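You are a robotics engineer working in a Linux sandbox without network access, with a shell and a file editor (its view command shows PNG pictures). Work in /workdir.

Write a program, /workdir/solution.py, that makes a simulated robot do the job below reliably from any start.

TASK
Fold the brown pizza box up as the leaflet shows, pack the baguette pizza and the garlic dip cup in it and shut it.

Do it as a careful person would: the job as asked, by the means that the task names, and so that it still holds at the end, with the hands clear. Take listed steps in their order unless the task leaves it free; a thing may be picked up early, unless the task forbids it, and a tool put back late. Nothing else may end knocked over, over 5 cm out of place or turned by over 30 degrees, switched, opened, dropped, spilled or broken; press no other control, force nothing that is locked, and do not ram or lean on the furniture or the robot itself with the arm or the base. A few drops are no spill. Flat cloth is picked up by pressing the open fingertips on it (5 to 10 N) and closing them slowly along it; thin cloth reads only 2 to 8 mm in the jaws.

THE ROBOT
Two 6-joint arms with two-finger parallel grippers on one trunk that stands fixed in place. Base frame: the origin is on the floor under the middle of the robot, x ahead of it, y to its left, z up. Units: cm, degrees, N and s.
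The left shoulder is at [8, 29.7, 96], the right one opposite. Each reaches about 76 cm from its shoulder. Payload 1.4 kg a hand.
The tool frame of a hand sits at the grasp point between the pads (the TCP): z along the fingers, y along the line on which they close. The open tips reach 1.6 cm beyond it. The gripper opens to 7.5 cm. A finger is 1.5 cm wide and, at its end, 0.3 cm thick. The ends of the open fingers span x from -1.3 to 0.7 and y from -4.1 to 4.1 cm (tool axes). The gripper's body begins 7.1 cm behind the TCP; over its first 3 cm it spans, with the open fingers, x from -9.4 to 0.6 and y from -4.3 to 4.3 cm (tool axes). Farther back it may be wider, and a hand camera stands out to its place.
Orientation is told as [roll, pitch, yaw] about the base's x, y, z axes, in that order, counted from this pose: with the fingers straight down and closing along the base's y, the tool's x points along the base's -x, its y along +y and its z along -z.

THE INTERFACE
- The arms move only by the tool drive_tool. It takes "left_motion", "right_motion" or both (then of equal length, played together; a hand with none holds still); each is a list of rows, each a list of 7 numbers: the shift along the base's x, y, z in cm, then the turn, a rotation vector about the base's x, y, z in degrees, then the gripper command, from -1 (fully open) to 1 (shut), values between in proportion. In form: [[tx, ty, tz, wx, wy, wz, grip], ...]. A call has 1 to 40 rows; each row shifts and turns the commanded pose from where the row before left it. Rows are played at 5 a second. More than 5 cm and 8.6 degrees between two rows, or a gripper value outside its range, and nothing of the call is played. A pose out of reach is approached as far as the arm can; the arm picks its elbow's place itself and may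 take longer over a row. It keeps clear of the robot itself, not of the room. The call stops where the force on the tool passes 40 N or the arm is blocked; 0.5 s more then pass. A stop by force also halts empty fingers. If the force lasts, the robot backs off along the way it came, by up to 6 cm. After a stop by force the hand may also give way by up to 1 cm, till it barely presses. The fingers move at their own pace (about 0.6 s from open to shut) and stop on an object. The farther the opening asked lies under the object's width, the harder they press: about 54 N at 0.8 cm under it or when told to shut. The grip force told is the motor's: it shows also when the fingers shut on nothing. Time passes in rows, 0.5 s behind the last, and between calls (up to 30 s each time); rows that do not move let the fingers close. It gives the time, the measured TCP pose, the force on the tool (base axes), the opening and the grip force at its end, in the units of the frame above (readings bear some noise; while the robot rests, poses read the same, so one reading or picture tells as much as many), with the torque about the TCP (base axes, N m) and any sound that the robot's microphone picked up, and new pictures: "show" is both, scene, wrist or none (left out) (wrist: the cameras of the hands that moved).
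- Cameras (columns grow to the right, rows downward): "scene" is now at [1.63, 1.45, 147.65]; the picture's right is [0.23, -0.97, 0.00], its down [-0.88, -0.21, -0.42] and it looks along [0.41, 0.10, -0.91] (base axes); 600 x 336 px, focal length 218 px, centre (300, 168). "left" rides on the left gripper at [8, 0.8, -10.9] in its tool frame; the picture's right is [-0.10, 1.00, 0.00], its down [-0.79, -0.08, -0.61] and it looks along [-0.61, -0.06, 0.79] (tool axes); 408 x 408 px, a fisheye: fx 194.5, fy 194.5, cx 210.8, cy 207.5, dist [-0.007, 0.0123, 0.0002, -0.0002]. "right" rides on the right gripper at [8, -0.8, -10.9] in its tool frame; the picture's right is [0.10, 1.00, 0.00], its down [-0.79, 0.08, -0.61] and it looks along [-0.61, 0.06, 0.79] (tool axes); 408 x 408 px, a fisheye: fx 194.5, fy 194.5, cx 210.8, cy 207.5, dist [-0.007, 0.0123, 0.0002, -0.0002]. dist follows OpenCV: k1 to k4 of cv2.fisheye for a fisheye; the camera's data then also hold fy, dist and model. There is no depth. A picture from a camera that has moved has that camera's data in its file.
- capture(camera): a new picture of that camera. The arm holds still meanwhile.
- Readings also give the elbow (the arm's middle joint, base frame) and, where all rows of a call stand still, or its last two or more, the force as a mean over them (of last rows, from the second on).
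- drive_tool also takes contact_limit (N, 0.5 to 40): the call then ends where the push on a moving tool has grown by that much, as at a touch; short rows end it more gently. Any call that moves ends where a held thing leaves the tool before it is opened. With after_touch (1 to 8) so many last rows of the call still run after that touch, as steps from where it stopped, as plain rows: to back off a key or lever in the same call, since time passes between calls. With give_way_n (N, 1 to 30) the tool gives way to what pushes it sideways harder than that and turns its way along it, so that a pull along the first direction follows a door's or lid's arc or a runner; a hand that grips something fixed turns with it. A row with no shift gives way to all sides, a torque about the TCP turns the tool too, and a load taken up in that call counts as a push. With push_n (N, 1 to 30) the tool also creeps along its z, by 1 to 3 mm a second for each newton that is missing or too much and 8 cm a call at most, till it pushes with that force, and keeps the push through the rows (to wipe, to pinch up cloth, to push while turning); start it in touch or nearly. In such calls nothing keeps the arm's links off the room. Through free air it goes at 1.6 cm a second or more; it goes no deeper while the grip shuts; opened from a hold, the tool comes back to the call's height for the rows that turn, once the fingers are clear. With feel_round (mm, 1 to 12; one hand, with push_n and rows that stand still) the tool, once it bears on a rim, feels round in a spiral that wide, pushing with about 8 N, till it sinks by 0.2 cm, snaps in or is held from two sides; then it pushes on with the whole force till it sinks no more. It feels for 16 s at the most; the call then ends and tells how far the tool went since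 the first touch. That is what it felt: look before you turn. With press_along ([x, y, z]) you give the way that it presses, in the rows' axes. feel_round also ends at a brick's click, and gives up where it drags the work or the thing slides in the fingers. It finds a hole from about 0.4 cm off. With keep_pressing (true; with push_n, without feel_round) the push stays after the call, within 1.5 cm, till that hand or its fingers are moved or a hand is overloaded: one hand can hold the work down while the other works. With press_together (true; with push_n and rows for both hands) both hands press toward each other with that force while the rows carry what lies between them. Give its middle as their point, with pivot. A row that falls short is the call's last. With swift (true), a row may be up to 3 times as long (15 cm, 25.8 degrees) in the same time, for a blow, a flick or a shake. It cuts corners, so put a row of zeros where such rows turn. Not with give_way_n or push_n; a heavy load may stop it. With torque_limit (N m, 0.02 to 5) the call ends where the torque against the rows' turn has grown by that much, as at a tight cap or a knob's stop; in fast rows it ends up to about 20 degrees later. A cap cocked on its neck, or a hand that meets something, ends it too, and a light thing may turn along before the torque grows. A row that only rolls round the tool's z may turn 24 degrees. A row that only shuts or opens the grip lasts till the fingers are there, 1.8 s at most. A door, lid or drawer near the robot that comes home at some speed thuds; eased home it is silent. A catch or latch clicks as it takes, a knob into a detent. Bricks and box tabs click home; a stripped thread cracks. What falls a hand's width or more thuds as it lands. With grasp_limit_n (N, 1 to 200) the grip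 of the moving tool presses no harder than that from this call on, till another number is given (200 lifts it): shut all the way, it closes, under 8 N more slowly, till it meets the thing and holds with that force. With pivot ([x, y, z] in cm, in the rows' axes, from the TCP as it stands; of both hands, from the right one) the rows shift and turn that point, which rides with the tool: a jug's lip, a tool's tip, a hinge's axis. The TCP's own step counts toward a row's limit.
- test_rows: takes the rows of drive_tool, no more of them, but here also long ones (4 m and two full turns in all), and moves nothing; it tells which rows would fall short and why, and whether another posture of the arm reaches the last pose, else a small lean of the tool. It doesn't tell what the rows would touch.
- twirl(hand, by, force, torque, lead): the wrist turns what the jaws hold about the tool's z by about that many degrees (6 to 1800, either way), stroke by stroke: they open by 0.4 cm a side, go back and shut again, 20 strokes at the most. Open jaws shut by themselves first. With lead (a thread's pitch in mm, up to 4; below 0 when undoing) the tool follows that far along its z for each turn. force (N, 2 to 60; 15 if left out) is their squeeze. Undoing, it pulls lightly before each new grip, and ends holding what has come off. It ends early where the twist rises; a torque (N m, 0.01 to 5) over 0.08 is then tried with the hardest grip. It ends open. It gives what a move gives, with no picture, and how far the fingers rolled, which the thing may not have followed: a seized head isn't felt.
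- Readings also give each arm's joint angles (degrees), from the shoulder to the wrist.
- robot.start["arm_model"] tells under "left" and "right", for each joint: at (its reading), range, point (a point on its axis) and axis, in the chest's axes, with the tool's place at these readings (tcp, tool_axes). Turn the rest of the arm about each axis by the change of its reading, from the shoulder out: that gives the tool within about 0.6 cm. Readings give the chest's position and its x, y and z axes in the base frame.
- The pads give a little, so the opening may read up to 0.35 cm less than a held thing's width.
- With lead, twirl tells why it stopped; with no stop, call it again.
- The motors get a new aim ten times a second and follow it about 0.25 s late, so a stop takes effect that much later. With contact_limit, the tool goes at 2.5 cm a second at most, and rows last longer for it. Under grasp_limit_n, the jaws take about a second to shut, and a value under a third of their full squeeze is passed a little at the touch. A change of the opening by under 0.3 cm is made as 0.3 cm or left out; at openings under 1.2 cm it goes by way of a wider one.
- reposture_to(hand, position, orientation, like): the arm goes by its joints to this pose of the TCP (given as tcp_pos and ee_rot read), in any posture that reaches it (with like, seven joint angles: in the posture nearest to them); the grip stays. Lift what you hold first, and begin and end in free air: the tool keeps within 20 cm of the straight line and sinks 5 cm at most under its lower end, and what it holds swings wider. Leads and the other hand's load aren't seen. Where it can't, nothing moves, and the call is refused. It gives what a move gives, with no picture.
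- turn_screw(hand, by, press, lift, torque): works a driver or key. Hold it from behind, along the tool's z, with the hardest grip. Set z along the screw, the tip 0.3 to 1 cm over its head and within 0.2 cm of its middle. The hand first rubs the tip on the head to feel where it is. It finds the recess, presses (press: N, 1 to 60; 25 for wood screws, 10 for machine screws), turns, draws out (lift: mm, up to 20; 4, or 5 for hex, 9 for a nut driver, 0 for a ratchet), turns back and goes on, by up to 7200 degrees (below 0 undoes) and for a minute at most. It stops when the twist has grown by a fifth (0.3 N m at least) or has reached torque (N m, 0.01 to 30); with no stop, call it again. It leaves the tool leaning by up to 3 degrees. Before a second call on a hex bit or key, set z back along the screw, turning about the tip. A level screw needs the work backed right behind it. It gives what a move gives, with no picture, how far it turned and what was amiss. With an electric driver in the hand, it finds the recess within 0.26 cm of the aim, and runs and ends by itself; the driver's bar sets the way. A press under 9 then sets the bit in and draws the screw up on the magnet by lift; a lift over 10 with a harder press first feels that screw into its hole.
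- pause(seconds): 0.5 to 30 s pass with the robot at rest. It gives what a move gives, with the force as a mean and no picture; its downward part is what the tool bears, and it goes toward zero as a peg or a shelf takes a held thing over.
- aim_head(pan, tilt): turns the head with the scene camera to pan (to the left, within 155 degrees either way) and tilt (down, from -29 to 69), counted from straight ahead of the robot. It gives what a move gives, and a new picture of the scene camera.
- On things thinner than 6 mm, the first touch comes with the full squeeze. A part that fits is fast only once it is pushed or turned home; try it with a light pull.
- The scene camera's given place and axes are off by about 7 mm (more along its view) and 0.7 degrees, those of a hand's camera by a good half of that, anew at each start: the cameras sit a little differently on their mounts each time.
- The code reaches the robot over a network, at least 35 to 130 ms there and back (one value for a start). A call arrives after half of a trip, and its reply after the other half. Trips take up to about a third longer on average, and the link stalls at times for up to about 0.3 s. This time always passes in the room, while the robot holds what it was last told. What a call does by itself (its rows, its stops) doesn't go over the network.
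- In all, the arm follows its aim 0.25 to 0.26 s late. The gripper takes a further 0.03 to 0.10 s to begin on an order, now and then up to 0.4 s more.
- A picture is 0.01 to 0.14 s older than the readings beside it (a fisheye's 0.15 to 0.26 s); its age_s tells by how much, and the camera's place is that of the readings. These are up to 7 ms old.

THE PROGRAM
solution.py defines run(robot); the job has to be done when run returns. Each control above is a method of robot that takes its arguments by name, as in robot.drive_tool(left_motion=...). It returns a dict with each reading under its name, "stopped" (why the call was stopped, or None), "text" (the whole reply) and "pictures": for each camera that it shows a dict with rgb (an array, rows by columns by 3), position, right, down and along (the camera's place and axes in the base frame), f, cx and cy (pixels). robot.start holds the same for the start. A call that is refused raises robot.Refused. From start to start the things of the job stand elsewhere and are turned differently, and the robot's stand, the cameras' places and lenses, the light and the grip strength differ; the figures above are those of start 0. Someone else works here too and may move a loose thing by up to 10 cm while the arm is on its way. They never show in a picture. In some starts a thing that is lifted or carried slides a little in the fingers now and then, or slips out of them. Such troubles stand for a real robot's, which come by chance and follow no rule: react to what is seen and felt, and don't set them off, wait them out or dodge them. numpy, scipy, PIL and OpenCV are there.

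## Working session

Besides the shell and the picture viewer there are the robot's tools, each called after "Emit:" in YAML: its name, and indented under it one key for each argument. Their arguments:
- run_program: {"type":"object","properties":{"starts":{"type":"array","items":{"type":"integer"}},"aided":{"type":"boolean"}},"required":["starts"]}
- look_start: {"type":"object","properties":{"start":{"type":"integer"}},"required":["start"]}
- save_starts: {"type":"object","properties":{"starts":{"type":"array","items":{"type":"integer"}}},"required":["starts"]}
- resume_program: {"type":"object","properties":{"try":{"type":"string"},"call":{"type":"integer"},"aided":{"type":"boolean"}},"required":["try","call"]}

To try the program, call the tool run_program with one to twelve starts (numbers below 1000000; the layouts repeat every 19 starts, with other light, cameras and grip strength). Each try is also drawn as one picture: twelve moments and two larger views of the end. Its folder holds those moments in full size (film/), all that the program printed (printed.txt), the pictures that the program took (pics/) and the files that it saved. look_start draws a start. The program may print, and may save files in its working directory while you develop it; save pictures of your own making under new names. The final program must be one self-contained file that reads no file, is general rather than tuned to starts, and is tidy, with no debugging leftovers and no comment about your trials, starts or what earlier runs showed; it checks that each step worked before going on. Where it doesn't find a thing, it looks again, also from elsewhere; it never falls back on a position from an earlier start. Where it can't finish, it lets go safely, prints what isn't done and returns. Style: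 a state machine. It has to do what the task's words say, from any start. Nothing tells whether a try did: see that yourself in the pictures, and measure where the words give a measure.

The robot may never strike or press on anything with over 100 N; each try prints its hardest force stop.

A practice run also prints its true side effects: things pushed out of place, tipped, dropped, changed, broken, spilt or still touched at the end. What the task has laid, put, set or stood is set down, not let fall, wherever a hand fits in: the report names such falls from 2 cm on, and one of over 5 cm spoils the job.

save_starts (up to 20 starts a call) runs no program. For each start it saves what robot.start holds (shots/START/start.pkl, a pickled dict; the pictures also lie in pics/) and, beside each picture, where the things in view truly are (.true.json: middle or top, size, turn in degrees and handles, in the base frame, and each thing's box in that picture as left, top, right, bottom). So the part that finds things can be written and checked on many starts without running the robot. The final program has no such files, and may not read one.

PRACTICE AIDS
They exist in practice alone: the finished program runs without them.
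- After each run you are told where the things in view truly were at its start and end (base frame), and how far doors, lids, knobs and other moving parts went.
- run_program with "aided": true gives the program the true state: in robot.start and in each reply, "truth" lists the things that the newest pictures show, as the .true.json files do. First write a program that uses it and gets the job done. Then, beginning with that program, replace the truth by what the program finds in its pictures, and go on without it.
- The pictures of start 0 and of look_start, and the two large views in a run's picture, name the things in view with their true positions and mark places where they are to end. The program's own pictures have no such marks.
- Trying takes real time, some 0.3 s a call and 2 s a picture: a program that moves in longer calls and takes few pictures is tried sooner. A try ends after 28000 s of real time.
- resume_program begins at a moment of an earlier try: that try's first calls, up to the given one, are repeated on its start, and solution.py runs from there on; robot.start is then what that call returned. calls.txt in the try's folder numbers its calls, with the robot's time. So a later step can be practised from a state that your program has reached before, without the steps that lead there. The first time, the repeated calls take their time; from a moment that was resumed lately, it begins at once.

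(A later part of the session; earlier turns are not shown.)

Emit:
run_program:
  starts: [59,60,61,62,63,64,65,66,67,68,69,70]
  aided: true

```text
start 59: the program ran to its end; ended at 1837 s after 762 calls; force stops 0; side effects: none; picture: runs/084_start59/film.png
truly, at the start (base frame, cm): brown pizza box middle [39.1, 21.7, 74.1], turned 15.0 degrees; baguette pizza middle [30.0, -1.8, 75.3], turned -38.0 degrees; brown pizza box inside top [39.1, 21.8, 74.3], turned 15.0 degrees; garlic dip cup middle [57.3, -10.7, 75.4], turned -122.0 degrees; brown pizza box left side middle [28.3, 18.8, 74.1], turned to 0.0 degrees (shut 90.0, open 0.0); brown pizza box left back ear middle [25.4, 30.1, 74.1], turned to 0.0 degrees (shut 90.0, open 0.0); brown pizza box back wall middle [36.2, 33.0, 74.1], turned to -0.0 degrees (shut 90.0, open 0.0); brown pizza box front wall middle [42.1, 10.3, 74.1], turned to -0.0 degrees (shut 90.0, open 0.0); brown pizza box left front ear middle [31.3, 7.3, 74.1], turned to -0.0 degrees (shut 90.0, open 0.0); brown pizza box wall top middle [42.8, 7.9, 74.1], turned to 0.0 degrees (shut 90.0, open 0.0); brown pizza box right side middle [50.0, 24.5, 74.1], turned to 0.0 degrees (shut 90.0, open 0.0); brown pizza box inner wall middle [43.4, 5.6, 74.1], turned to 0.0 degrees (shut 90.0, open 0.0); brown pizza box right back ear middle [47.0, 35.8, 74.1], turned to 0.0 degrees (shut 90.0, open 0.0); brown pizza box right front ear middle [53.0, 13.0, 74.1], turned to -0.0 degrees (shut 90.0, open 0.0); brown pizza box left lid wing middle [23.3, 41.5, 74.1], turned to 0.0 degrees (shut 90.0, open 0.0); brown pizza box lid middle [33.3, 43.8, 74.1], turned to 0.0 degrees (shut 90.0, open 0.0)
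truly, at the end (base frame, cm): brown pizza box inside top [37.7, 14.1, 74.3], turned 7.0 degrees; brown pizza box left back ear middle [30.1, 22.3, 76.3], turned to 92.1 degrees (shut 90.0, open 0.0); brown pizza box back wall middle [36.6, 23.5, 76.3], turned to 89.5 degrees (shut 90.0, open 0.0)
truly, parts that move: brown pizza box left side turns from 90 (shut) to 0 (open) degrees: 0 at the start, 0 to 149.7 on the way, 89.4 at the end; brown pizza box left back ear turns from 90 (shut) to 0 (open) degrees: 0 at the start, -41 to 171.8 on the way, 92.1 at the end; brown pizza box back wall turns from 90 (shut) to 0 (open) degrees: -0 at the start, -0.1 to 90.6 on the way, 89.5 at the end; brown pizza box front wall turns from 90 (shut) to 0 (open) degrees: -0 at the start, -0.1 to 90.7 on the way, 89.4 at the end; brown pizza box left front ear turns from 90 (shut) to 0 (open) degrees: -0 at the start, -41.1 to 151.8 on the way, 89.5 at the end; brown pizza box wall top turns from 90 (shut) to 0 (open) degrees: 0 at the start, 0 to 97.9 on the way, 79.9 at the end; brown pizza box right side turns from 90 (shut) to 0 (open) degrees: 0 at the start, 0 to 147.3 on the way, 89.4 at the end; brown pizza box inner wall turns from 90 (shut) to 0 (open) degrees: 0 at the start, -0.2 to 109.7 on the way, 99 at the end

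start 60: the program ran to its end; ended at 2064 s after 816 calls; force stops 0; side effects: none; picture: runs/084_start60/film.png
truly, at the start (base frame, cm): brown pizza box middle [36.3, 5.9, 74.1], turned -15.0 degrees; baguette pizza middle [29.3, -15.7, 75.3], turned -175.0 degrees; brown pizza box inside top [36.3, 6.0, 74.3], turned -15.0 degrees; garlic dip cup middle [60.7, -15.1, 75.4], turned -156.0 degrees; brown pizza box left side middle [25.4, 8.7, 74.1], turned to 0.0 degrees (shut 90.0, open 0.0); brown pizza box back wall middle [39.2, 17.2, 74.1], turned to -0.0 degrees (shut 90.0, open 0.0); brown pizza box left back ear middle [28.4, 20.0, 74.1], turned to 0.0 degrees (shut 90.0, open 0.0); brown pizza box inner wall middle [32.1, -10.2, 74.1], turned to 0.0 degrees (shut 90.0, open 0.0); brown pizza box front wall middle [33.3, -5.5, 74.1], turned to -0.0 degrees (shut 90.0, open 0.0); brown pizza box wall top middle [32.7, -7.9, 74.1], turned to 0.0 degrees (shut 90.0, open 0.0); brown pizza box left front ear middle [22.4, -2.8, 74.1], turned to -0.0 degrees (shut 90.0, open 0.0); brown pizza box right side middle [47.1, 3.0, 74.1], turned to 0.0 degrees (shut 90.0, open 0.0); brown pizza box right front ear middle [44.1, -8.5, 74.1], turned to -0.0 degrees (shut 90.0, open 0.0); brown pizza box right back ear middle [50.0, 14.3, 74.1], turned to 0.0 degrees (shut 90.0, open 0.0); brown pizza box lid middle [42.1, 28.1, 74.1], turned to 0.0 degrees (shut 90.0, open 0.0); brown pizza box left lid wing middle [32.2, 30.9, 74.1], turned to 0.0 degrees (shut 90.0, open 0.0)
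truly, at the end (base frame, cm): brown pizza box inside top [39.2, 16.9, 74.3], turned 12.0 degrees; brown pizza box left back ear middle [30.8, 24.2, 76.3], turned to 92.2 degrees (shut 90.0, open 0.0); brown pizza box back wall middle [37.1, 26.1, 76.3], turned to 89.2 degrees (shut 90.0, open 0.0); brown pizza box lid middle [39.1, 17.3, 78.1], turned to 92.9 degrees (shut 90.0, open 0.0); brown pizza box left lid wing middle [30.8, 15.2, 76.4], turned to 90.9 degrees (shut 90.0, open 0.0)
truly, parts that move: brown pizza box left side turns from 90 (shut) to 0 (open) degrees: 0 at the start, 0 to 148.8 on the way, 89.4 at the end; brown pizza box back wall turns from 90 (shut) to 0 (open) degrees: -0 at the start, -0.2 to 90.6 on the way, 89.2 at the end; brown pizza box left back ear turns from 90 (shut) to 0 (open) degrees: 0 at the start, -37.2 to 166.5 on the way, 92.2 at the end; brown pizza box inner wall turns from 90 (shut) to 0 (open) degrees: 0 at the start, 0 to 110.5 on the way, 100.9 at the end; brown pizza box front wall turns from 90 (shut) to 0 (open) degrees: -0 at the start, -0.1 to 91.2 on the way, 89.5 at the end; brown pizza box wall top turns from 90 (shut) to 0 (open) degrees: 0 at the start, 0 to 82.2 on the way, 78 at the end; brown pizza box left front ear turns from 90 (shut) to 0 (open) degrees: -0 at the start, -37.3 to 152.8 on the way, 89.6 at the end; brown pizza box right side turns from 90 (shut) to 0 (open) degrees: 0 at the start, 0 to 146.4 on the way, 89.4 at the end

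start 61: the program ran to its end; ended at 1509 s after 581 calls; force stops 0; side effects: none; picture: runs/084_start61/film.png
truly, at the start (base frame, cm): brown pizza box middle [43.2, 31.5, 74.1], turned 9.0 degrees; baguette pizza middle [40.6, -1.4, 75.3], turned 18.0 degrees; brown pizza box inside top [43.1, 31.7, 74.3], turned 9.0 degrees; garlic dip cup middle [59.2, -0.4, 75.4], turned -167.0 degrees; brown pizza box left lid wing middle [29.2, 52.8, 74.1], turned to 0.0 degrees (shut 90.0, open 0.0); brown pizza box lid flap middle [37.6, 64.8, 74.1], turned to 0.0 degrees (shut 90.0, open 0.0); brown pizza box lid middle [39.4, 54.2, 74.1], turned to 0.0 degrees (shut 90.0, open 0.0); brown pizza box left back ear middle [30.2, 41.2, 74.1], turned to 0.0 degrees (shut 90.0, open 0.0); brown pizza box back wall middle [41.2, 43.1, 74.1], turned to -0.0 degrees (shut 90.0, open 0.0); brown pizza box right lid wing middle [49.5, 56.1, 74.1], turned to 0.0 degrees (shut 90.0, open 0.0); brown pizza box left side middle [32.1, 29.7, 74.1], turned to 0.0 degrees (shut 90.0, open 0.0); brown pizza box right back ear middle [52.3, 44.9, 74.1], turned to 0.0 degrees (shut 90.0, open 0.0)
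truly, at the end (base frame, cm): brown pizza box inside top [39.1, 19.8, 74.3], turned 5.0 degrees; brown pizza box left back ear middle [31.6, 28.1, 76.3], turned to 92.1 degrees (shut 90.0, open 0.0); brown pizza box back wall middle [38.2, 29.2, 76.3], turned to 89.0 degrees (shut 90.0, open 0.0); brown pizza box left lid wing middle [30.5, 19.2, 76.5], turned to 88.8 degrees (shut 90.0, open 0.0); brown pizza box left side middle [30.1, 18.8, 76.3], turned to 89.4 degrees (shut 90.0, open 0.0); brown pizza box lid middle [39.0, 20.2, 78.1], turned to 93.1 degrees (shut 90.0, open 0.0)
truly, parts that move: brown pizza box left lid wing turns from 90 (shut) to 0 (open) degrees: 0 at the start, 0 to 153.5 on the way, 88.8 at the end; brown pizza box lid flap turns from 90 (shut) to 0 (open) degrees: 0 at the start, 0 to 127.4 on the way, 87 at the end; brown pizza box lid turns from 90 (shut) to 0 (open) degrees: 0 at the start, -0.7 to 93.1 on the way, 93.1 at the end; brown pizza box left back ear turns from 90 (shut) to 0 (open) degrees: 0 at the start, -27.9 to 164.2 on the way, 92.1 at the end; brown pizza box back wall turns from 90 (shut) to 0 (open) degrees: -0 at the start, -0.1 to 90.6 on the way, 89 at the end; brown pizza box right lid wing turns from 90 (shut) to 0 (open) degrees: 0 at the start, 0 to 156 on the way, 89.7 at the end; brown pizza box left side turns from 90 (shut) to 0 (open) degrees: 0 at the start, 0 to 146.7 on the way, 89.4 at the end; brown pizza box right back ear turns from 90 (shut) to 0 (open) degrees: 0 at the start, -25.3 to 167.2 on the way, 92.1 at the end

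start 62: the program ran to its end; ended at 1550 s after 608 calls; force stops 0; side effects: none; picture: runs/084_start62/film.png
truly, at the start (base frame, cm): brown pizza box middle [47.3, 13.3, 74.1], turned -17.0 degrees; baguette pizza middle [43.9, -8.4, 75.3], turned 144.0 degrees; brown pizza box inside top [47.4, 13.5, 74.3], turned -17.0 degrees; garlic dip cup middle [64.3, -4.7, 75.4], turned 177.0 degrees; brown pizza box left side middle [36.6, 16.6, 74.1], turned to 0.0 degrees (shut 90.0, open 0.0); brown pizza box left back ear middle [40.0, 27.7, 74.1], turned to 0.0 degrees (shut 90.0, open 0.0); brown pizza box left front ear middle [33.1, 5.2, 74.1], turned to 0.0 degrees (shut 90.0, open 0.0); brown pizza box back wall middle [50.7, 24.6, 74.1], turned to -0.0 degrees (shut 90.0, open 0.0); brown pizza box front wall middle [43.9, 2.1, 74.1], turned to -0.0 degrees (shut 90.0, open 0.0); brown pizza box wall top middle [43.2, -0.3, 74.1], turned to -0.0 degrees (shut 90.0, open 0.0); brown pizza box inner wall middle [42.5, -2.6, 74.1], turned to -0.0 degrees (shut 90.0, open 0.0); brown pizza box left lid wing middle [44.2, 38.5, 74.1], turned to 0.0 degrees (shut 90.0, open 0.0); brown pizza box right side middle [58.1, 10.1, 74.1], turned to 0.0 degrees (shut 90.0, open 0.0); brown pizza box lid middle [54.0, 35.3, 74.1], turned to 0.0 degrees (shut 90.0, open 0.0); brown pizza box right back ear middle [61.4, 21.3, 74.1], turned to 0.0 degrees (shut 90.0, open 0.0); brown pizza box right front ear middle [54.6, -1.3, 74.1], turned to -0.0 degrees (shut 90.0, open 0.0)
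truly, at the end (base frame, cm): brown pizza box inside top [37.8, 13.5, 74.3], turned -4.0 degrees; brown pizza box back wall middle [38.4, 22.9, 76.3], turned to 89.4 degrees (shut 90.0, open 0.0); brown pizza box left lid wing middle [29.2, 14.2, 76.4], turned to 91.0 degrees (shut 90.0, open 0.0)
truly, parts that move: brown pizza box left side turns from 90 (shut) to 0 (open) degrees: 0 at the start, 0 to 144.8 on the way, 89.4 at the end; brown pizza box left back ear turns from 90 (shut) to 0 (open) degrees: 0 at the start, -24.3 to 170.5 on the way, 92.5 at the end; brown pizza box left front ear turns from 90 (shut) to 0 (open) degrees: 0 at the start, -24.3 to 154.2 on the way, 89.5 at the end; brown pizza box back wall turns from 90 (shut) to 0 (open) degrees: -0 at the start, -0.1 to 90.7 on the way, 89.4 at the end; brown pizza box front wall turns from 90 (shut) to 0 (open) degrees: -0 at the start, -0.1 to 91 on the way, 89.4 at the end; brown pizza box wall top turns from 90 (shut) to 0 (open) degrees: -0 at the start, -0 to 97.7 on the way, 81 at the end; brown pizza box inner wall turns from 90 (shut) to 0 (open) degrees: -0 at the start, -0 to 108.8 on the way, 98 at the end; brown pizza box left lid wing turns from 90 (shut) to 0 (open) degrees: 0 at the start, 0 to 158.4 on the way, 91 at the end

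start 63: the program ran to its end; ended at 1449 s after 583 calls; force stops 0; side effects: none; picture: runs/084_start63/film.png
truly, at the start (base frame, cm): brown pizza box middle [42.1, 22.4, 74.1], turned 25.0 degrees; baguette pizza middle [37.0, -10.3, 75.3], turned 50.0 degrees; brown pizza box inside top [42.1, 22.6, 74.3], turned 25.0 degrees; garlic dip cup middle [60.5, -10.5, 75.4], turned -176.0 degrees; brown pizza box left side middle [32.0, 17.7, 74.1], turned to 0.0 degrees (shut 90.0, open 0.0); brown pizza box back wall middle [37.2, 33.1, 74.1], turned to -0.0 degrees (shut 90.0, open 0.0); brown pizza box left back ear middle [27.1, 28.3, 74.1], turned to 0.0 degrees (shut 90.0, open 0.0); brown pizza box right side middle [52.3, 27.1, 74.1], turned to 0.0 degrees (shut 90.0, open 0.0); brown pizza box front wall middle [47.1, 11.8, 74.1], turned to -0.0 degrees (shut 90.0, open 0.0); brown pizza box right back ear middle [47.4, 37.7, 74.1], turned to 0.0 degrees (shut 90.0, open 0.0); brown pizza box left front ear middle [37.0, 6.9, 74.1], turned to 0.0 degrees (shut 90.0, open 0.0); brown pizza box lid middle [32.5, 43.2, 74.1], turned to 0.0 degrees (shut 90.0, open 0.0); brown pizza box left lid wing middle [23.1, 39.2, 74.1], turned to 0.0 degrees (shut 90.0, open 0.0); brown pizza box wall top middle [48.1, 9.5, 74.1], turned to 0.0 degrees (shut 90.0, open 0.0); brown pizza box inner wall middle [49.1, 7.3, 74.1], turned to 0.0 degrees (shut 90.0, open 0.0); brown pizza box right front ear middle [57.3, 16.3, 74.1], turned to -0.0 degrees (shut 90.0, open 0.0)
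truly, at the end (base frame, cm): brown pizza box middle [39.0, 16.9, 74.1], turned 3.0 degrees; brown pizza box inside top [39.0, 17.1, 74.3], turned 3.0 degrees; brown pizza box left back ear middle [31.9, 25.7, 76.3], turned to 92.4 degrees (shut 90.0, open 0.0); brown pizza box back wall middle [38.5, 26.5, 76.3], turned to 89.2 degrees (shut 90.0, open 0.0); brown pizza box left lid wing middle [30.4, 16.8, 76.4], turned to 91.2 degrees (shut 90.0, open 0.0); brown pizza box left side middle [29.9, 16.5, 76.3], turned to 89.4 degrees (shut 90.0, open 0.0); brown pizza box lid middle [39.0, 17.5, 78.1], turned to 92.8 degrees (shut 90.0, open 0.0)
truly, parts that move: brown pizza box left side turns from 90 (shut) to 0 (open) degrees: 0 at the start, 0 to 149.4 on the way, 89.4 at the end; brown pizza box back wall turns from 90 (shut) to 0 (open) degrees: -0 at the start, -0.1 to 90.6 on the way, 89.2 at the end; brown pizza box left back ear turns from 90 (shut) to 0 (open) degrees: 0 at the start, -39.9 to 159.4 on the way, 92.4 at the end; brown pizza box right side turns from 90 (shut) to 0 (open) degrees: 0 at the start, 0 to 145.6 on the way, 89.4 at the end; brown pizza box front wall turns from 90 (shut) to 0 (open) degrees: -0 at the start, -0.1 to 91.2 on the way, 89.4 at the end; brown pizza box right back ear turns from 90 (shut) to 0 (open) degrees: 0 at the start, -26.4 to 167.9 on the way, 92.5 at the end; brown pizza box left front ear turns from 90 (shut) to 0 (open) degrees: 0 at the start, -40 to 149.9 on the way, 89.5 at the end; brown pizza box lid turns from 90 (shut) to 0 (open) degrees: 0 at the start, -0.7 to 92.8 on the way, 92.8 at the end

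start 64: the program ran to its end; ended at 1828 s after 730 calls; force stops 0; side effects: none; picture: runs/084_start64/film.png
truly, at the start (base frame, cm): brown pizza box middle [40.7, 20.2, 74.1], turned 25.0 degrees; baguette pizza middle [38.6, -3.0, 75.3], turned 3.0 degrees; brown pizza box inside top [40.6, 20.4, 74.3], turned 25.0 degrees; garlic dip cup middle [39.2, -15.0, 75.4], turned -1.0 degrees; brown pizza box back wall middle [35.8, 30.9, 74.1], turned to -0.0 degrees (shut 90.0, open 0.0); brown pizza box left back ear middle [25.6, 26.1, 74.1], turned to 0.0 degrees (shut 90.0, open 0.0); brown pizza box left side middle [30.5, 15.5, 74.1], turned to 0.0 degrees (shut 90.0, open 0.0); brown pizza box right back ear middle [46.0, 35.5, 74.1], turned to 0.0 degrees (shut 90.0, open 0.0); brown pizza box lid middle [31.1, 41.0, 74.1], turned to 0.0 degrees (shut 90.0, open 0.0); brown pizza box right side middle [50.9, 24.9, 74.1], turned to 0.0 degrees (shut 90.0, open 0.0); brown pizza box left lid wing middle [21.6, 37.0, 74.1], turned to 0.0 degrees (shut 90.0, open 0.0); brown pizza box front wall middle [45.6, 9.6, 74.1], turned to -0.0 degrees (shut 90.0, open 0.0); brown pizza box right lid wing middle [40.3, 45.6, 74.1], turned to 0.0 degrees (shut 90.0, open 0.0); brown pizza box left front ear middle [35.5, 4.7, 74.1], turned to -0.0 degrees (shut 90.0, open 0.0); brown pizza box wall top middle [46.6, 7.3, 74.1], turned to 0.0 degrees (shut 90.0, open 0.0); brown pizza box right front ear middle [55.8, 14.0, 74.1], turned to -0.0 degrees (shut 90.0, open 0.0)
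truly, at the end (base frame, cm): brown pizza box middle [50.3, 19.6, 74.1], turned 28.0 degrees; baguette pizza middle [38.0, 15.3, 75.2], turned -71.0 degrees; brown pizza box inside top [50.3, 19.8, 74.3], turned 28.0 degrees; garlic dip cup middle [34.3, 11.6, 75.4], turned 67.0 degrees; brown pizza box lid middle [46.0, 27.7, 86.2], turned to 54.9 degrees (shut 90.0, open 0.0); brown pizza box left lid wing middle [39.2, 22.2, 86.0], turned to 90.3 degrees (shut 90.0, open 0.0); brown pizza box lid flap middle [48.0, 24.0, 95.8], turned to 35.7 degrees (shut 90.0, open 0.0); brown pizza box left back ear middle [40.2, 24.4, 76.3], turned to 95.5 degrees (shut 90.0, open 0.0); brown pizza box back wall middle [45.2, 29.2, 75.9], turned to 53.6 degrees (shut 90.0, open 0.0)
truly, parts that move: brown pizza box back wall turns from 90 (shut) to 0 (open) degrees: -0 at the start, -0.1 to 90.6 on the way, 53.6 at the end; brown pizza box left back ear turns from 90 (shut) to 0 (open) degrees: 0 at the start, -25.3 to 172 on the way, 95.5 at the end; brown pizza box left side turns from 90 (shut) to 0 (open) degrees: 0 at the start, 0 to 145.1 on the way, 88.8 at the end; brown pizza box right back ear turns from 90 (shut) to 0 (open) degrees: 0 at the start, -38.9 to 164.6 on the way, 90.8 at the end; brown pizza box lid turns from 90 (shut) to 0 (open) degrees: 0 at the start, -0.7 to 88 on the way, 54.9 at the end; brown pizza box right side turns from 90 (shut) to 0 (open) degrees: 0 at the start, 0 to 149.1 on the way, 88.9 at the end; brown pizza box left lid wing turns from 90 (shut) to 0 (open) degrees: 0 at the start, 0 to 159 on the way, 90.3 at the end; brown pizza box front wall turns from 90 (shut) to 0 (open) degrees: -0 at the start, -0.1 to 90.8 on the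 way, 89.4 at the end

start 65: the program ran to its end; ended at 1477 s after 616 calls; force stops 1, the hardest at 40 N; side effects: none; picture: runs/084_start65/film.png
truly, at the start (base frame, cm): brown pizza box middle [39.1, -6.2, 74.1], turned 11.0 degrees; baguette pizza middle [56.2, -26.1, 75.3], turned 13.0 degrees; brown pizza box inside top [39.1, -6.0, 74.3], turned 11.0 degrees; garlic dip cup middle [60.8, -9.1, 75.4], turned 71.0 degrees; brown pizza box lid flap middle [32.8, 26.9, 74.1], turned to 0.0 degrees (shut 90.0, open 0.0); brown pizza box right lid wing middle [44.9, 18.5, 74.1], turned to 0.0 degrees (shut 90.0, open 0.0); brown pizza box lid middle [34.8, 16.3, 74.1], turned to 0.0 degrees (shut 90.0, open 0.0); folded green t-shirt middle [49.2, 75.8, 76.9], turned -89.0 degrees; folded green t-shirt middle [49.9, 76.1, 74.9], turned -91.0 degrees; brown pizza box left lid wing middle [24.7, 14.7, 74.1], turned to 0.0 degrees (shut 90.0, open 0.0); brown pizza box left front ear middle [30.3, -20.0, 74.1], turned to -0.0 degrees (shut 90.0, open 0.0); brown pizza box inner wall middle [42.2, -22.6, 74.1], turned to 0.0 degrees (shut 90.0, open 0.0); brown pizza box wall top middle [41.7, -20.2, 74.1], turned to 0.0 degrees (shut 90.0, open 0.0); brown pizza box front wall middle [41.3, -17.7, 74.1], turned to -0.0 degrees (shut 90.0, open 0.0)
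truly, at the end (base frame, cm): brown pizza box middle [39.7, 10.4, 74.1], turned 6.0 degrees; brown pizza box inside top [39.7, 10.5, 74.3], turned 6.0 degrees; brown pizza box left back ear middle [32.2, 18.8, 76.3], turned to 91.5 degrees (shut 90.0, open 0.0); brown pizza box back wall middle [38.7, 19.9, 76.3], turned to 88.5 degrees (shut 90.0, open 0.0); folded green t-shirt middle [49.2, 75.8, 76.9], turned -89.0 degrees
truly, parts that move: brown pizza box lid flap turns from 90 (shut) to 0 (open) degrees: 0 at the start, 0 to 126.5 on the way, 86.4 at the end; brown pizza box right lid wing turns from 90 (shut) to 0 (open) degrees: 0 at the start, 0 to 152.3 on the way, 87.9 at the end; brown pizza box lid turns from 90 (shut) to 0 (open) degrees: 0 at the start, -0.7 to 93.6 on the way, 93.6 at the end; brown pizza box left lid wing turns from 90 (shut) to 0 (open) degrees: 0 at the start, 0 to 154.2 on the way, 88.3 at the end; brown pizza box left front ear turns from 90 (shut) to 0 (open) degrees: -0 at the start, -42.2 to 152.4 on the way, 89.5 at the end; brown pizza box inner wall turns from 90 (shut) to 0 (open) degrees: 0 at the start, -1.2 to 109.4 on the way, 97.8 at the end; brown pizza box wall top turns from 90 (shut) to 0 (open) degrees: 0 at the start, 0 to 98.2 on the way, 81.1 at the end; brown pizza box front wall turns from 90 (shut) to 0 (open) degrees: -0 at the start, -0 to 90.6 on the way, 89.4 at the end

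start 66: the program ran to its end; ended at 1414 s after 580 calls; force stops 0; side effects: none; picture: runs/084_start66/film.png
truly, at the start (base frame, cm): brown pizza box middle [43.5, 11.6, 74.1], turned -3.0 degrees; baguette pizza middle [38.4, -13.2, 75.3], turned -17.0 degrees; brown pizza box inside top [43.5, 11.7, 74.3], turned -3.0 degrees; garlic dip cup middle [60.5, -10.7, 75.4], turned 27.0 degrees; brown pizza box left back ear middle [32.9, 23.7, 74.1], turned to 0.0 degrees (shut 90.0, open 0.0); brown pizza box back wall middle [44.1, 23.3, 74.1], turned to -0.0 degrees (shut 90.0, open 0.0); brown pizza box left side middle [32.3, 12.1, 74.1], turned to 0.0 degrees (shut 90.0, open 0.0); brown pizza box left front ear middle [31.8, 0.2, 74.1], turned to -0.0 degrees (shut 90.0, open 0.0); brown pizza box inner wall middle [42.8, -5.1, 74.1], turned to 0.0 degrees (shut 90.0, open 0.0); brown pizza box wall top middle [42.9, -2.6, 74.1], turned to 0.0 degrees (shut 90.0, open 0.0); brown pizza box left lid wing middle [34.4, 35.2, 74.1], turned to 0.0 degrees (shut 90.0, open 0.0); brown pizza box lid middle [44.6, 34.5, 74.1], turned to 0.0 degrees (shut 90.0, open 0.0); brown pizza box front wall middle [43.0, -0.1, 74.1], turned to -0.0 degrees (shut 90.0, open 0.0); brown pizza box right back ear middle [55.3, 22.7, 74.1], turned to 0.0 degrees (shut 90.0, open 0.0); brown pizza box right side middle [54.7, 11.0, 74.1], turned to 0.0 degrees (shut 90.0, open 0.0); brown pizza box right lid wing middle [54.9, 34.3, 74.1], turned to 0.0 degrees (shut 90.0, open 0.0)
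truly, at the end (base frame, cm): brown pizza box middle [38.6, 14.1, 74.1], turned 0.0 degrees; brown pizza box inside top [38.6, 14.3, 74.3], turned 0.0 degrees; brown pizza box left back ear middle [32.0, 23.3, 76.3], turned to 91.8 degrees (shut 90.0, open 0.0); brown pizza box back wall middle [38.6, 23.8, 76.3], turned to 88.7 degrees (shut 90.0, open 0.0); brown pizza box left lid wing middle [30.0, 14.5, 76.4], turned to 88.7 degrees (shut 90.0, open 0.0); brown pizza box left side middle [29.6, 14.1, 76.3], turned to 89.4 degrees (shut 90.0, open 0.0)
truly, parts that move: brown pizza box left back ear turns from 90 (shut) to 0 (open) degrees: 0 at the start, -27.9 to 169.3 on the way, 91.8 at the end; brown pizza box back wall turns from 90 (shut) to 0 (open) degrees: -0 at the start, -0.1 to 90.6 on the way, 88.7 at the end; brown pizza box left side turns from 90 (shut) to 0 (open) degrees: 0 at the start, 0 to 146.5 on the way, 89.4 at the end; brown pizza box left front ear turns from 90 (shut) to 0 (open) degrees: -0 at the start, -27.9 to 146.6 on the way, 89.5 at the end; brown pizza box inner wall turns from 90 (shut) to 0 (open) degrees: 0 at the start, 0 to 109.6 on the way, 97.2 at the end; brown pizza box wall top turns from 90 (shut) to 0 (open) degrees: 0 at the start, 0 to 97.9 on the way, 81.7 at the end; brown pizza box left lid wing turns from 90 (shut) to 0 (open) degrees: 0 at the start, 0 to 154.1 on the way, 88.7 at the end; brown pizza box lid turns from 90 (shut) to 0 (open) degrees: 0 at the start, -0.8 to 93.4 on the way, 93.4 at the end

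start 67: the program ran to its end; ended at 1627 s after 648 calls; force stops 0; side effects: none; picture: runs/084_start67/film.png
truly, at the start (base frame, cm): brown pizza box middle [34.5, 10.6, 74.1], turned -26.0 degrees; baguette pizza middle [28.2, -17.6, 75.3], turned -13.0 degrees; brown pizza box inside top [34.6, 10.8, 74.3], turned -26.0 degrees; garlic dip cup middle [45.2, -21.9, 75.4], turned 39.0 degrees; brown pizza box left side middle [24.4, 15.6, 74.1], turned to 0.0 degrees (shut 90.0, open 0.0); brown pizza box left front ear middle [19.1, 4.9, 74.1], turned to -0.0 degrees (shut 90.0, open 0.0); brown pizza box front wall middle [29.2, 0.1, 74.1], turned to -0.0 degrees (shut 90.0, open 0.0); brown pizza box wall top middle [28.1, -2.1, 74.1], turned to 0.0 degrees (shut 90.0, open 0.0); brown pizza box inner wall middle [27.0, -4.3, 74.1], turned to 0.0 degrees (shut 90.0, open 0.0); brown pizza box left back ear middle [29.7, 26.0, 74.1], turned to 0.0 degrees (shut 90.0, open 0.0); brown pizza box back wall middle [39.7, 21.1, 74.1], turned to -0.0 degrees (shut 90.0, open 0.0); brown pizza box right side middle [44.5, 5.6, 74.1], turned to 0.0 degrees (shut 90.0, open 0.0); brown pizza box right front ear middle [39.2, -5.1, 74.1], turned to -0.0 degrees (shut 90.0, open 0.0); brown pizza box right back ear middle [49.7, 16.1, 74.1], turned to 0.0 degrees (shut 90.0, open 0.0); brown pizza box left lid wing middle [35.6, 36.0, 74.1], turned to 0.0 degrees (shut 90.0, open 0.0); brown pizza box lid middle [44.7, 31.1, 74.1], turned to 0.0 degrees (shut 90.0, open 0.0)
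truly, at the end (base frame, cm): brown pizza box middle [38.8, 13.8, 74.1], turned 4.0 degrees; brown pizza box inside top [38.8, 13.9, 74.3], turned 4.0 degrees; brown pizza box left back ear middle [31.5, 22.3, 76.3], turned to 92.8 degrees (shut 90.0, open 0.0); brown pizza box back wall middle [38.1, 23.3, 76.3], turned to 89.4 degrees (shut 90.0, open 0.0); folded green t-shirt middle [39.2, 80.8, 76.9], turned -89.0 degrees
truly, parts that move: brown pizza box left side turns from 90 (shut) to 0 (open) degrees: 0 at the start, 0 to 149.6 on the way, 89.4 at the end; brown pizza box left front ear turns from 90 (shut) to 0 (open) degrees: -0 at the start, -40.7 to 152.4 on the way, 89.5 at the end; brown pizza box front wall turns from 90 (shut) to 0 (open) degrees: -0 at the start, -0.1 to 90.8 on the way, 89.4 at the end; brown pizza box wall top turns from 90 (shut) to 0 (open) degrees: 0 at the start, 0 to 98.1 on the way, 81.3 at the end; brown pizza box inner wall turns from 90 (shut) to 0 (open) degrees: 0 at the start, -0.1 to 109.4 on the way, 97.6 at the end; brown pizza box left back ear turns from 90 (shut) to 0 (open) degrees: 0 at the start, -40.6 to 170.7 on the way, 92.8 at the end; brown pizza box back wall turns from 90 (shut) to 0 (open) degrees: -0 at the start, -0.1 to 90.7 on the way, 89.4 at the end; brown pizza box right side turns from 90 (shut) to 0 (open) degrees: 0 at the start, 0 to 151.1 on the way, 89.4 at the end

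start 68: the program ran to its end; ended at 1559 s after 623 calls; force stops 0; side effects: none; picture: runs/084_start68/film.png
truly, at the start (base frame, cm): brown pizza box middle [39.0, 11.9, 74.1], turned -16.0 degrees; baguette pizza middle [40.6, -14.3, 75.3], turned 107.0 degrees; brown pizza box inside top [39.1, 12.0, 74.3], turned -16.0 degrees; garlic dip cup middle [65.2, -0.1, 75.4], turned -2.0 degrees; brown pizza box inner wall middle [34.5, -4.2, 74.1], turned to 0.0 degrees (shut 90.0, open 0.0); brown pizza box left side middle [28.2, 14.9, 74.1], turned to 0.0 degrees (shut 90.0, open 0.0); brown pizza box back wall middle [42.2, 23.1, 74.1], turned to -0.0 degrees (shut 90.0, open 0.0); brown pizza box wall top middle [35.1, -1.8, 74.1], turned to 0.0 degrees (shut 90.0, open 0.0); brown pizza box left back ear middle [31.5, 26.1, 74.1], turned to 0.0 degrees (shut 90.0, open 0.0); brown pizza box front wall middle [35.8, 0.6, 74.1], turned to -0.0 degrees (shut 90.0, open 0.0); brown pizza box left front ear middle [25.0, 3.5, 74.1], turned to -0.0 degrees (shut 90.0, open 0.0); brown pizza box right side middle [49.8, 8.8, 74.1], turned to 0.0 degrees (shut 90.0, open 0.0); brown pizza box right back ear middle [53.0, 20.0, 74.1], turned to 0.0 degrees (shut 90.0, open 0.0); brown pizza box right front ear middle [46.5, -2.7, 74.1], turned to -0.0 degrees (shut 90.0, open 0.0); brown pizza box lid middle [45.3, 33.9, 74.1], turned to 0.0 degrees (shut 90.0, open 0.0); brown pizza box left lid wing middle [35.5, 37.0, 74.1], turned to 0.0 degrees (shut 90.0, open 0.0)
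truly, at the end (base frame, cm): brown pizza box middle [38.0, 6.0, 74.1], turned 6.0 degrees; brown pizza box inside top [37.9, 6.1, 74.3], turned 6.0 degrees
truly, parts that move: brown pizza box inner wall turns from 90 (shut) to 0 (open) degrees: 0 at the start, -0.1 to 111.6 on the way, 100.7 at the end; brown pizza box left side turns from 90 (shut) to 0 (open) degrees: 0 at the start, 0 to 145.4 on the way, 89.4 at the end; brown pizza box back wall turns from 90 (shut) to 0 (open) degrees: -0 at the start, -0.1 to 90.6 on the way, 89.8 at the end; brown pizza box wall top turns from 90 (shut) to 0 (open) degrees: 0 at the start, 0 to 79.9 on the way, 78.1 at the end; brown pizza box left back ear turns from 90 (shut) to 0 (open) degrees: 0 at the start, -26 to 165.2 on the way, 93.3 at the end; brown pizza box front wall turns from 90 (shut) to 0 (open) degrees: -0 at the start, -0.1 to 91.2 on the way, 89.5 at the end; brown pizza box left front ear turns from 90 (shut) to 0 (open) degrees: -0 at the start, -26 to 153.6 on the way, 89.5 at the end; brown pizza box right side turns from 90 (shut) to 0 (open) degrees: 0 at the start, 0 to 147.8 on the way, 89.4 at the end

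start 69: the program ran to its end; ended at 633 s after 240 calls; force stops 0; side effects: pizza box on the floor; picture: runs/084_start69/film.png
truly, at the start (base frame, cm): brown pizza box middle [48.6, 17.3, 74.1], turned -16.0 degrees; baguette pizza middle [46.9, -7.4, 75.3], turned -160.0 degrees; brown pizza box inside top [48.7, 17.5, 74.3], turned -16.0 degrees; garlic dip cup middle [65.4, 2.3, 75.4], turned 54.0 degrees; brown pizza box left side middle [37.8, 20.4, 74.1], turned to 0.0 degrees (shut 90.0, open 0.0); brown pizza box left front ear middle [34.6, 8.9, 74.1], turned to -0.0 degrees (shut 90.0, open 0.0); brown pizza box left back ear middle [41.0, 31.6, 74.1], turned to 0.0 degrees (shut 90.0, open 0.0); brown pizza box front wall middle [45.4, 6.0, 74.1], turned to -0.0 degrees (shut 90.0, open 0.0); brown pizza box back wall middle [51.8, 28.6, 74.1], turned to -0.0 degrees (shut 90.0, open 0.0); brown pizza box wall top middle [44.7, 3.6, 74.1], turned to 0.0 degrees (shut 90.0, open 0.0); brown pizza box inner wall middle [44.1, 1.3, 74.1], turned to 0.0 degrees (shut 90.0, open 0.0); brown pizza box left lid wing middle [45.1, 42.5, 74.1], turned to 0.0 degrees (shut 90.0, open 0.0); brown pizza box right side middle [59.4, 14.3, 74.1], turned to 0.0 degrees (shut 90.0, open 0.0); brown pizza box lid middle [54.9, 39.4, 74.1], turned to 0.0 degrees (shut 90.0, open 0.0); brown pizza box right front ear middle [56.1, 2.8, 74.1], turned to -0.0 degrees (shut 90.0, open 0.0); brown pizza box right back ear middle [62.6, 25.5, 74.1], turned to 0.0 degrees (shut 90.0, open 0.0)
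truly, at the end (base frame, cm): brown pizza box middle [42.2, 72.7, 0.2], turned -178.0 degrees; baguette pizza middle [58.4, -10.1, 75.3], turned -151.0 degrees; brown pizza box inside top [42.2, 72.5, 0.3], turned -178.0 degrees; garlic dip cup middle [65.4, 2.3, 75.4], turned 54.0 degrees
truly, parts that move: brown pizza box left side turns from 90 (shut) to 0 (open) degrees: 0 at the start, 0 to 0.1 on the way, 0 at the end; brown pizza box left front ear turns from 90 (shut) to 0 (open) degrees: -0 at the start, -0 to -0 on the way, 0 at the end; brown pizza box left back ear turns from 90 (shut) to 0 (open) degrees: 0 at the start, 0 to 0.1 on the way, 0.1 at the end; brown pizza box front wall turns from 90 (shut) to 0 (open) degrees: -0 at the start, -0 to 0.1 on the way, 0.1 at the end; brown pizza box back wall turns from 90 (shut) to 0 (open) degrees: -0 at the start, -0 to 0.1 on the way, 0 at the end; brown pizza box wall top turns from 90 (shut) to 0 (open) degrees: 0 at the start, 0 to 0 on the way, -0 at the end; brown pizza box inner wall turns from 90 (shut) to 0 (open) degrees: 0 at the start, 0 to 0 on the way, -0 at the end; brown pizza box left lid wing turns from 90 (shut) to 0 (open) degrees: 0 at the start, 0 to 0 on the way, 0 at the end

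start 70: the program ran to its end; ended at 1356 s after 556 calls; force stops 0; side effects: none; picture: runs/084_start70/film.png
truly, at the start (base frame, cm): brown pizza box middle [43.5, 12.5, 74.1], turned 3.0 degrees; baguette pizza middle [39.5, -15.5, 75.3], turned 109.0 degrees; brown pizza box inside top [43.5, 12.6, 74.3], turned 3.0 degrees; garlic dip cup middle [62.0, -10.5, 75.4], turned 32.0 degrees; brown pizza box left lid wing middle [32.0, 35.1, 74.1], turned to 0.0 degrees (shut 90.0, open 0.0); brown pizza box lid flap middle [41.8, 46.1, 74.1], turned to 0.0 degrees (shut 90.0, open 0.0); brown pizza box lid middle [42.3, 35.4, 74.1], turned to 0.0 degrees (shut 90.0, open 0.0); brown pizza box left back ear middle [31.7, 23.5, 74.1], turned to 0.0 degrees (shut 90.0, open 0.0); brown pizza box back wall middle [42.9, 24.2, 74.1], turned to -0.0 degrees (shut 90.0, open 0.0); brown pizza box right lid wing middle [52.5, 36.2, 74.1], turned to 0.0 degrees (shut 90.0, open 0.0); brown pizza box left side middle [32.3, 11.9, 74.1], turned to 0.0 degrees (shut 90.0, open 0.0); brown pizza box right back ear middle [54.1, 24.7, 74.1], turned to 0.0 degrees (shut 90.0, open 0.0)
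truly, at the end (base frame, cm): brown pizza box inside top [38.7, 15.6, 74.3], turned 2.0 degrees; brown pizza box back wall middle [38.4, 25.0, 76.3], turned to 89.1 degrees (shut 90.0, open 0.0); brown pizza box left lid wing middle [30.1, 15.4, 76.4], turned to 89.1 degrees (shut 90.0, open 0.0)
truly, parts that move: brown pizza box left lid wing turns from 90 (shut) to 0 (open) degrees: 0 at the start, 0 to 154.7 on the way, 89.1 at the end; brown pizza box lid flap turns from 90 (shut) to 0 (open) degrees: 0 at the start, 0 to 132.1 on the way, 87.1 at the end; brown pizza box lid turns from 90 (shut) to 0 (open) degrees: 0 at the start, -0.8 to 92.9 on the way, 92.9 at the end; brown pizza box left back ear turns from 90 (shut) to 0 (open) degrees: 0 at the start, -25.1 to 171.4 on the way, 92.2 at the end; brown pizza box back wall turns from 90 (shut) to 0 (open) degrees: -0 at the start, -0.1 to 90.6 on the way, 89.1 at the end; brown pizza box right lid wing turns from 90 (shut) to 0 (open) degrees: 0 at the start, 0 to 158.9 on the way, 93.2 at the end; brown pizza box left side turns from 90 (shut) to 0 (open) degrees: 0 at the start, 0 to 145.1 on the way, 89.4 at the end; brown pizza box right back ear turns from 90 (shut) to 0 (open) degrees: 0 at the start, -35 to 157.8 on the way, 92.1 at the end
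```

```bash
cd /workdir; ./S 084 | cut -c1-330
```

```text
084_start59 13s 2s 2s [#489 ! stopped in row 7 (left hand): the arm was blocked (ha] 
    crease_lid: the wing- does not stay bent 22s 6s 
    END t=1837 #762 back=90 wing-=89 lid=93 flap=88 wing+=89
084_start60 12s 2s 
    roll_front: the tabs do not click 2s 
    roll_front: the box does not stay in its place 20s 
    END t=2064 #816 back=89 lid=93 wing-=91 flap=87 wing+=88
084_start61 11s 2s 2s 16s [#560 ! left hand out of reach, approached as far as the arm ] 
    shut: the arms cannot reach for the next move 
    shut: the arms cannot reach for the next move 
    END t=1508 #581 wing-=89 flap=87 lid=93 back=89 wing+=90
084_start62 
    make_room: the baguette is not in the fingers 11s 2s 2s 16s 
    END t=1550 #608 back=89 wing-=91 lid=93 flap=87 wing+=88
084_start63 10s 2s [#296 ! left hand out of reach, approached as far as the arm ] 2s 17s 
    END t=1448 #583 back=89 lid=93 wing-=91 flap=87 wing+=91
084_start64 11s 2s 
    roll_front: the inner wall does not roll over 3s 15s [#568 box moved 8.1 12.8 26.0] [#633 box moved -1.6 3.7 4.0] [#640 box moved -1.6 2.7 0.0] 
    shut: the box is not where it was 
    shut: the right hand has slipped off the box 
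    shut: the right hand has slipped off the box 
    shut: the box is not where it was [#703 box moved -0.2 -1.7 4.0] [#705 box moved 3.1 -5.2 7.0] 
    shut: the arms cannot reach for the next move 
    shut: the arms cannot reach for the next move 
    shut: the arms cannot reach for the next move 
    shut: the arms cannot reach for the next move 
    Not done: shut 
    END t=1825 #730 back=54 lid=55 wing-=90 wing+=90 flap=36
084_start65 [#129 ! stopped in row 6 (left hand): the force on the tool p] 13s 2s 
    roll_front: the inner wall does not roll over 2s 16s 
    END t=1477 #616 flap=86 wing+=88 lid=94 wing-=88 back=88
084_start66 12s 2s 2s 16s 
    pack: the baguette has been moved 
    END t=1414 #580 back=89 wing-=89 lid=93 wing+=89 flap=87
084_start67 12s 2s 
    roll_front: the inner wall does not roll over 2s 17s 
    END t=1627 #648 back=89 wing-=90 lid=93 flap=88 wing+=88
084_start68 10s 2s 2s 18s 
    END t=1559 #623 back=90 lid=92 wing-=89 flap=88 wing+=88
084_start69 [#141 box moved -1.4 56.2 -171.0] [#141 ! heard: thud, thud] [#142 ! heard: thud] 
    raise_sides: cannot see how the side- stands 7s 
    raise_sides: cannot slide the box 
    raise_sides: cannot slide the box 
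    raise_sides: cannot slide the box 
    raise_sides: cannot slide the box 
    raise_sides: cannot slide the box 
    raise_sides: cannot slide the box 
    raise_sides: cannot see how the side+ stands 
    Not done: raise_sides, fold_ears, roll_front, crease_lid, raise_back, pack, shut 
    END t=633 #240 back=0 wing-=0 lid=-0 wing+=0 flap=0
084_start70 12s 2s 2s 15s 
    END t=1356 #556 wing-=89 flap=87 lid=93 back=89 wing+=93
```

```bash
cd /workdir; grep -vE "^   R " runs/084_start69/log.txt | cut -c1-140 | head -70
```

```text
=== make_room at #23 t=56 #23 
SLIDE 48.7 16.6 -15.9 -> 43.0 15.0 -2.0
  #25 food baguette  47.0 -7.9 19.5 true 46.9 -7.4 75.3 -160.0 0.0
CARRY right baguette 47.0 -7.9 19.5 -> 58.0 -11.0 30.0 true 46.9 -7.4 75.3 -160.0 0.0
  #27 food baguette  46.9 -7.9 19.5 true 46.9 -7.4 75.3 -160.0 0.0
  #30 held right 4.53 4.0 0.5 0.2 -0.9 true 46.9 -7.3 75.3 -160.0 0.0
  #31 held right 4.53 3.6 0.4 0.2 -0.9 true 57.4 -10.4 76.2 -150.0 1.0
  #32 food baguette {'held': True} 56.8 -11.4 31.5 true 57.4 -10.4 76.2 -150.0 1.0
  #35 food baguette  58.6 -10.7 28.5 true 58.4 -10.1 75.3 -151.0 0.0
  slide from 48.7 16.7 -15.9 ('left', '0 4', '1.0 0.0 0.0', '0.0 0.0 -1.0')
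  #40 box moved -1.4 -1.3 2.0
  #41 box moved -4.1 0.5 1.0
  slide from 43.1 16.0 -12.4 ('left', '0 4', '1.0 0.0 0.0', '0.0 0.0 -1.0')
  #49 box moved 0.4 -0.7 3.0
  #50 box moved -1.0 0.5 0.0
  slide from 42.6 15.8 -9.8 ('left', '0 4', '1.0 0.0 0.0', '0.0 0.0 -1.0')
  #58 box moved 0.9 -0.5 2.0
  #59 box moved -0.8 0.4 0.0
  slide from 42.7 15.7 -7.9 ('left', '0 4', '1.0 0.0 0.0', '0.0 0.0 -1.0')
  #67 box moved 0.9 -0.7 2.0
  #68 box moved -0.7 0.3 0.0
  slid 42.9 15.3 -6.0
=== raise_sides at #71 t=172 #71 
STROKE #76 t182 from -0 end 30 0.0 0.0 1.0 1.0 inset 1.23 z -0.26 skew -0.1
  felt 1.29
  -> #79 
STROKE #86 t205 from -1 end 30 0.0 0.0 -1.0 1.0 inset 1.23 z -0.15 skew -0.3
  felt 1.43
  -> #89 side+=10
STROKE #96 t232 from 9 end 60 3.5 0.0 1.0 1.0 inset 2.53 z -0.14 skew -0.3
  felt 2.70
  -> #99 side+=28
STROKE #109 t267 from 27 end 110 -3.5 0.0 1.0 1.0 inset 3.20 z -0.23 skew 0.0
  felt 3.17
  -> #112 side+=56
STROKE #119 t289 from 55 end 132 -3.5 0.0 1.0 1.0 inset 4.74 z -0.13 skew 0.0
  -> #122 side+=70
STROKE #129 t310 from 71 end 152 3.5 0.0 1.0 1.0 inset 5.60 z -0.12 skew 0.0
  -> #133 side+=84 fear+=-7 bear+=-7
  #135 see l ok 111 1.01 0.3 -0.5 0.1 0.1 bear+=-3/-7~2
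STROKE #140 t336 from -0 end 30 0.0 0.0 -1.0 1.0 inset 0.72 z -0.24 skew -0.3
  #141 box moved -1.4 56.2 -171.0
  #141 ! heard: thud, thud
  #142 box moved 1.4 0.6 0.0
  #142 ! heard: thud
  -> #143 
  #145 see l NO 0 0.00 0.3 -57.3 0.2 171.2 side-=9/0~6 bear+=-3/-7~2
  #147 see l NO 0 0.00 0.3 -57.3 0.2 171.2 side-=9/0~6 bear+=-3/-7~2
  #149 see l NO 0 0.00 0.3 -57.3 0.2 171.2 side-=9/0~6 bear+=-3/-7~2
raise_sides: cannot see how the side- stands
  #152 see s NO 0 0.00 0.3 -57.3 0.2 171.2 side-=9/0~21 bear+=-3/-7~2
  #152 see s NO 38 0.30 -26.2 -61.3 0.2 174.0 side-=9/0~21 bear+=-3/-7~2
  #154 see s NO 24 0.21 -26.2 -61.3 0.2 174.0 side-=9/0~21 bear+=-3/-7~2
  #154 see s NO 14 0.18 -28.7 -38.8 0.2 -155.9 side-=9/0~21 bear+=-3/-7~2
  #156 see s NO 23 0.28 -28.7 -38.8 0.2 -155.9 side-=9/0~21 bear+=-3/-7~2
  #156 see s NO 24 0.25 -30.2 -58.8 0.2 160.1 side-=9/0~21 bear+=-3/-7~2
=== raise_sides at #156 t=375 #156 
SLIDE 12.0 13.9 -17.9 -> 43.0 13.0 -6.0
  slide from 12.0 13.9 -17.9 None
  slide from 12.0 13.9 -17.9 None
raise_sides: cannot slide the box
  #159 see s NO 37 0.30 -30.2 -58.8 0.2 160.1 side-=9/0~21 bear+=-3/-7~2
  #159 see s NO 38 0.30 -32.7 -59.3 0.2 157.7 side-=9/0~21 bear+=-3/-7~2
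  #161 see s NO 16 0.15 -32.7 -59.3 0.2 157.7 side-=9/0~21 bear+=-3/-7~2
  #161 see s NO 11 0.16 -37.7 -56.8 0.2 130.6 side-=9/0~21 bear+=-3/-7~2
  #163 see s NO 12 0.22 -37.7 -56.8 0.2 130.6 side-=9/0~21 bear+=-3/-7~2
  #163 see s NO 14 0.24 -36.7 -54.8 0.2 133.4 side-=9/0~21 bear+=-3/-7~2
=== raise_sides at #163 t=392 #163 
  #165 see l NO 0 0.00 -36.7 -54.8 0.2 133.4 side-=9/0~21 bear+=-3/-7~2
  #167 see l NO 0 0.00 -36.7 -54.8 0.2 133.4 side-=9/0~21 bear+=-3/-7~2
```

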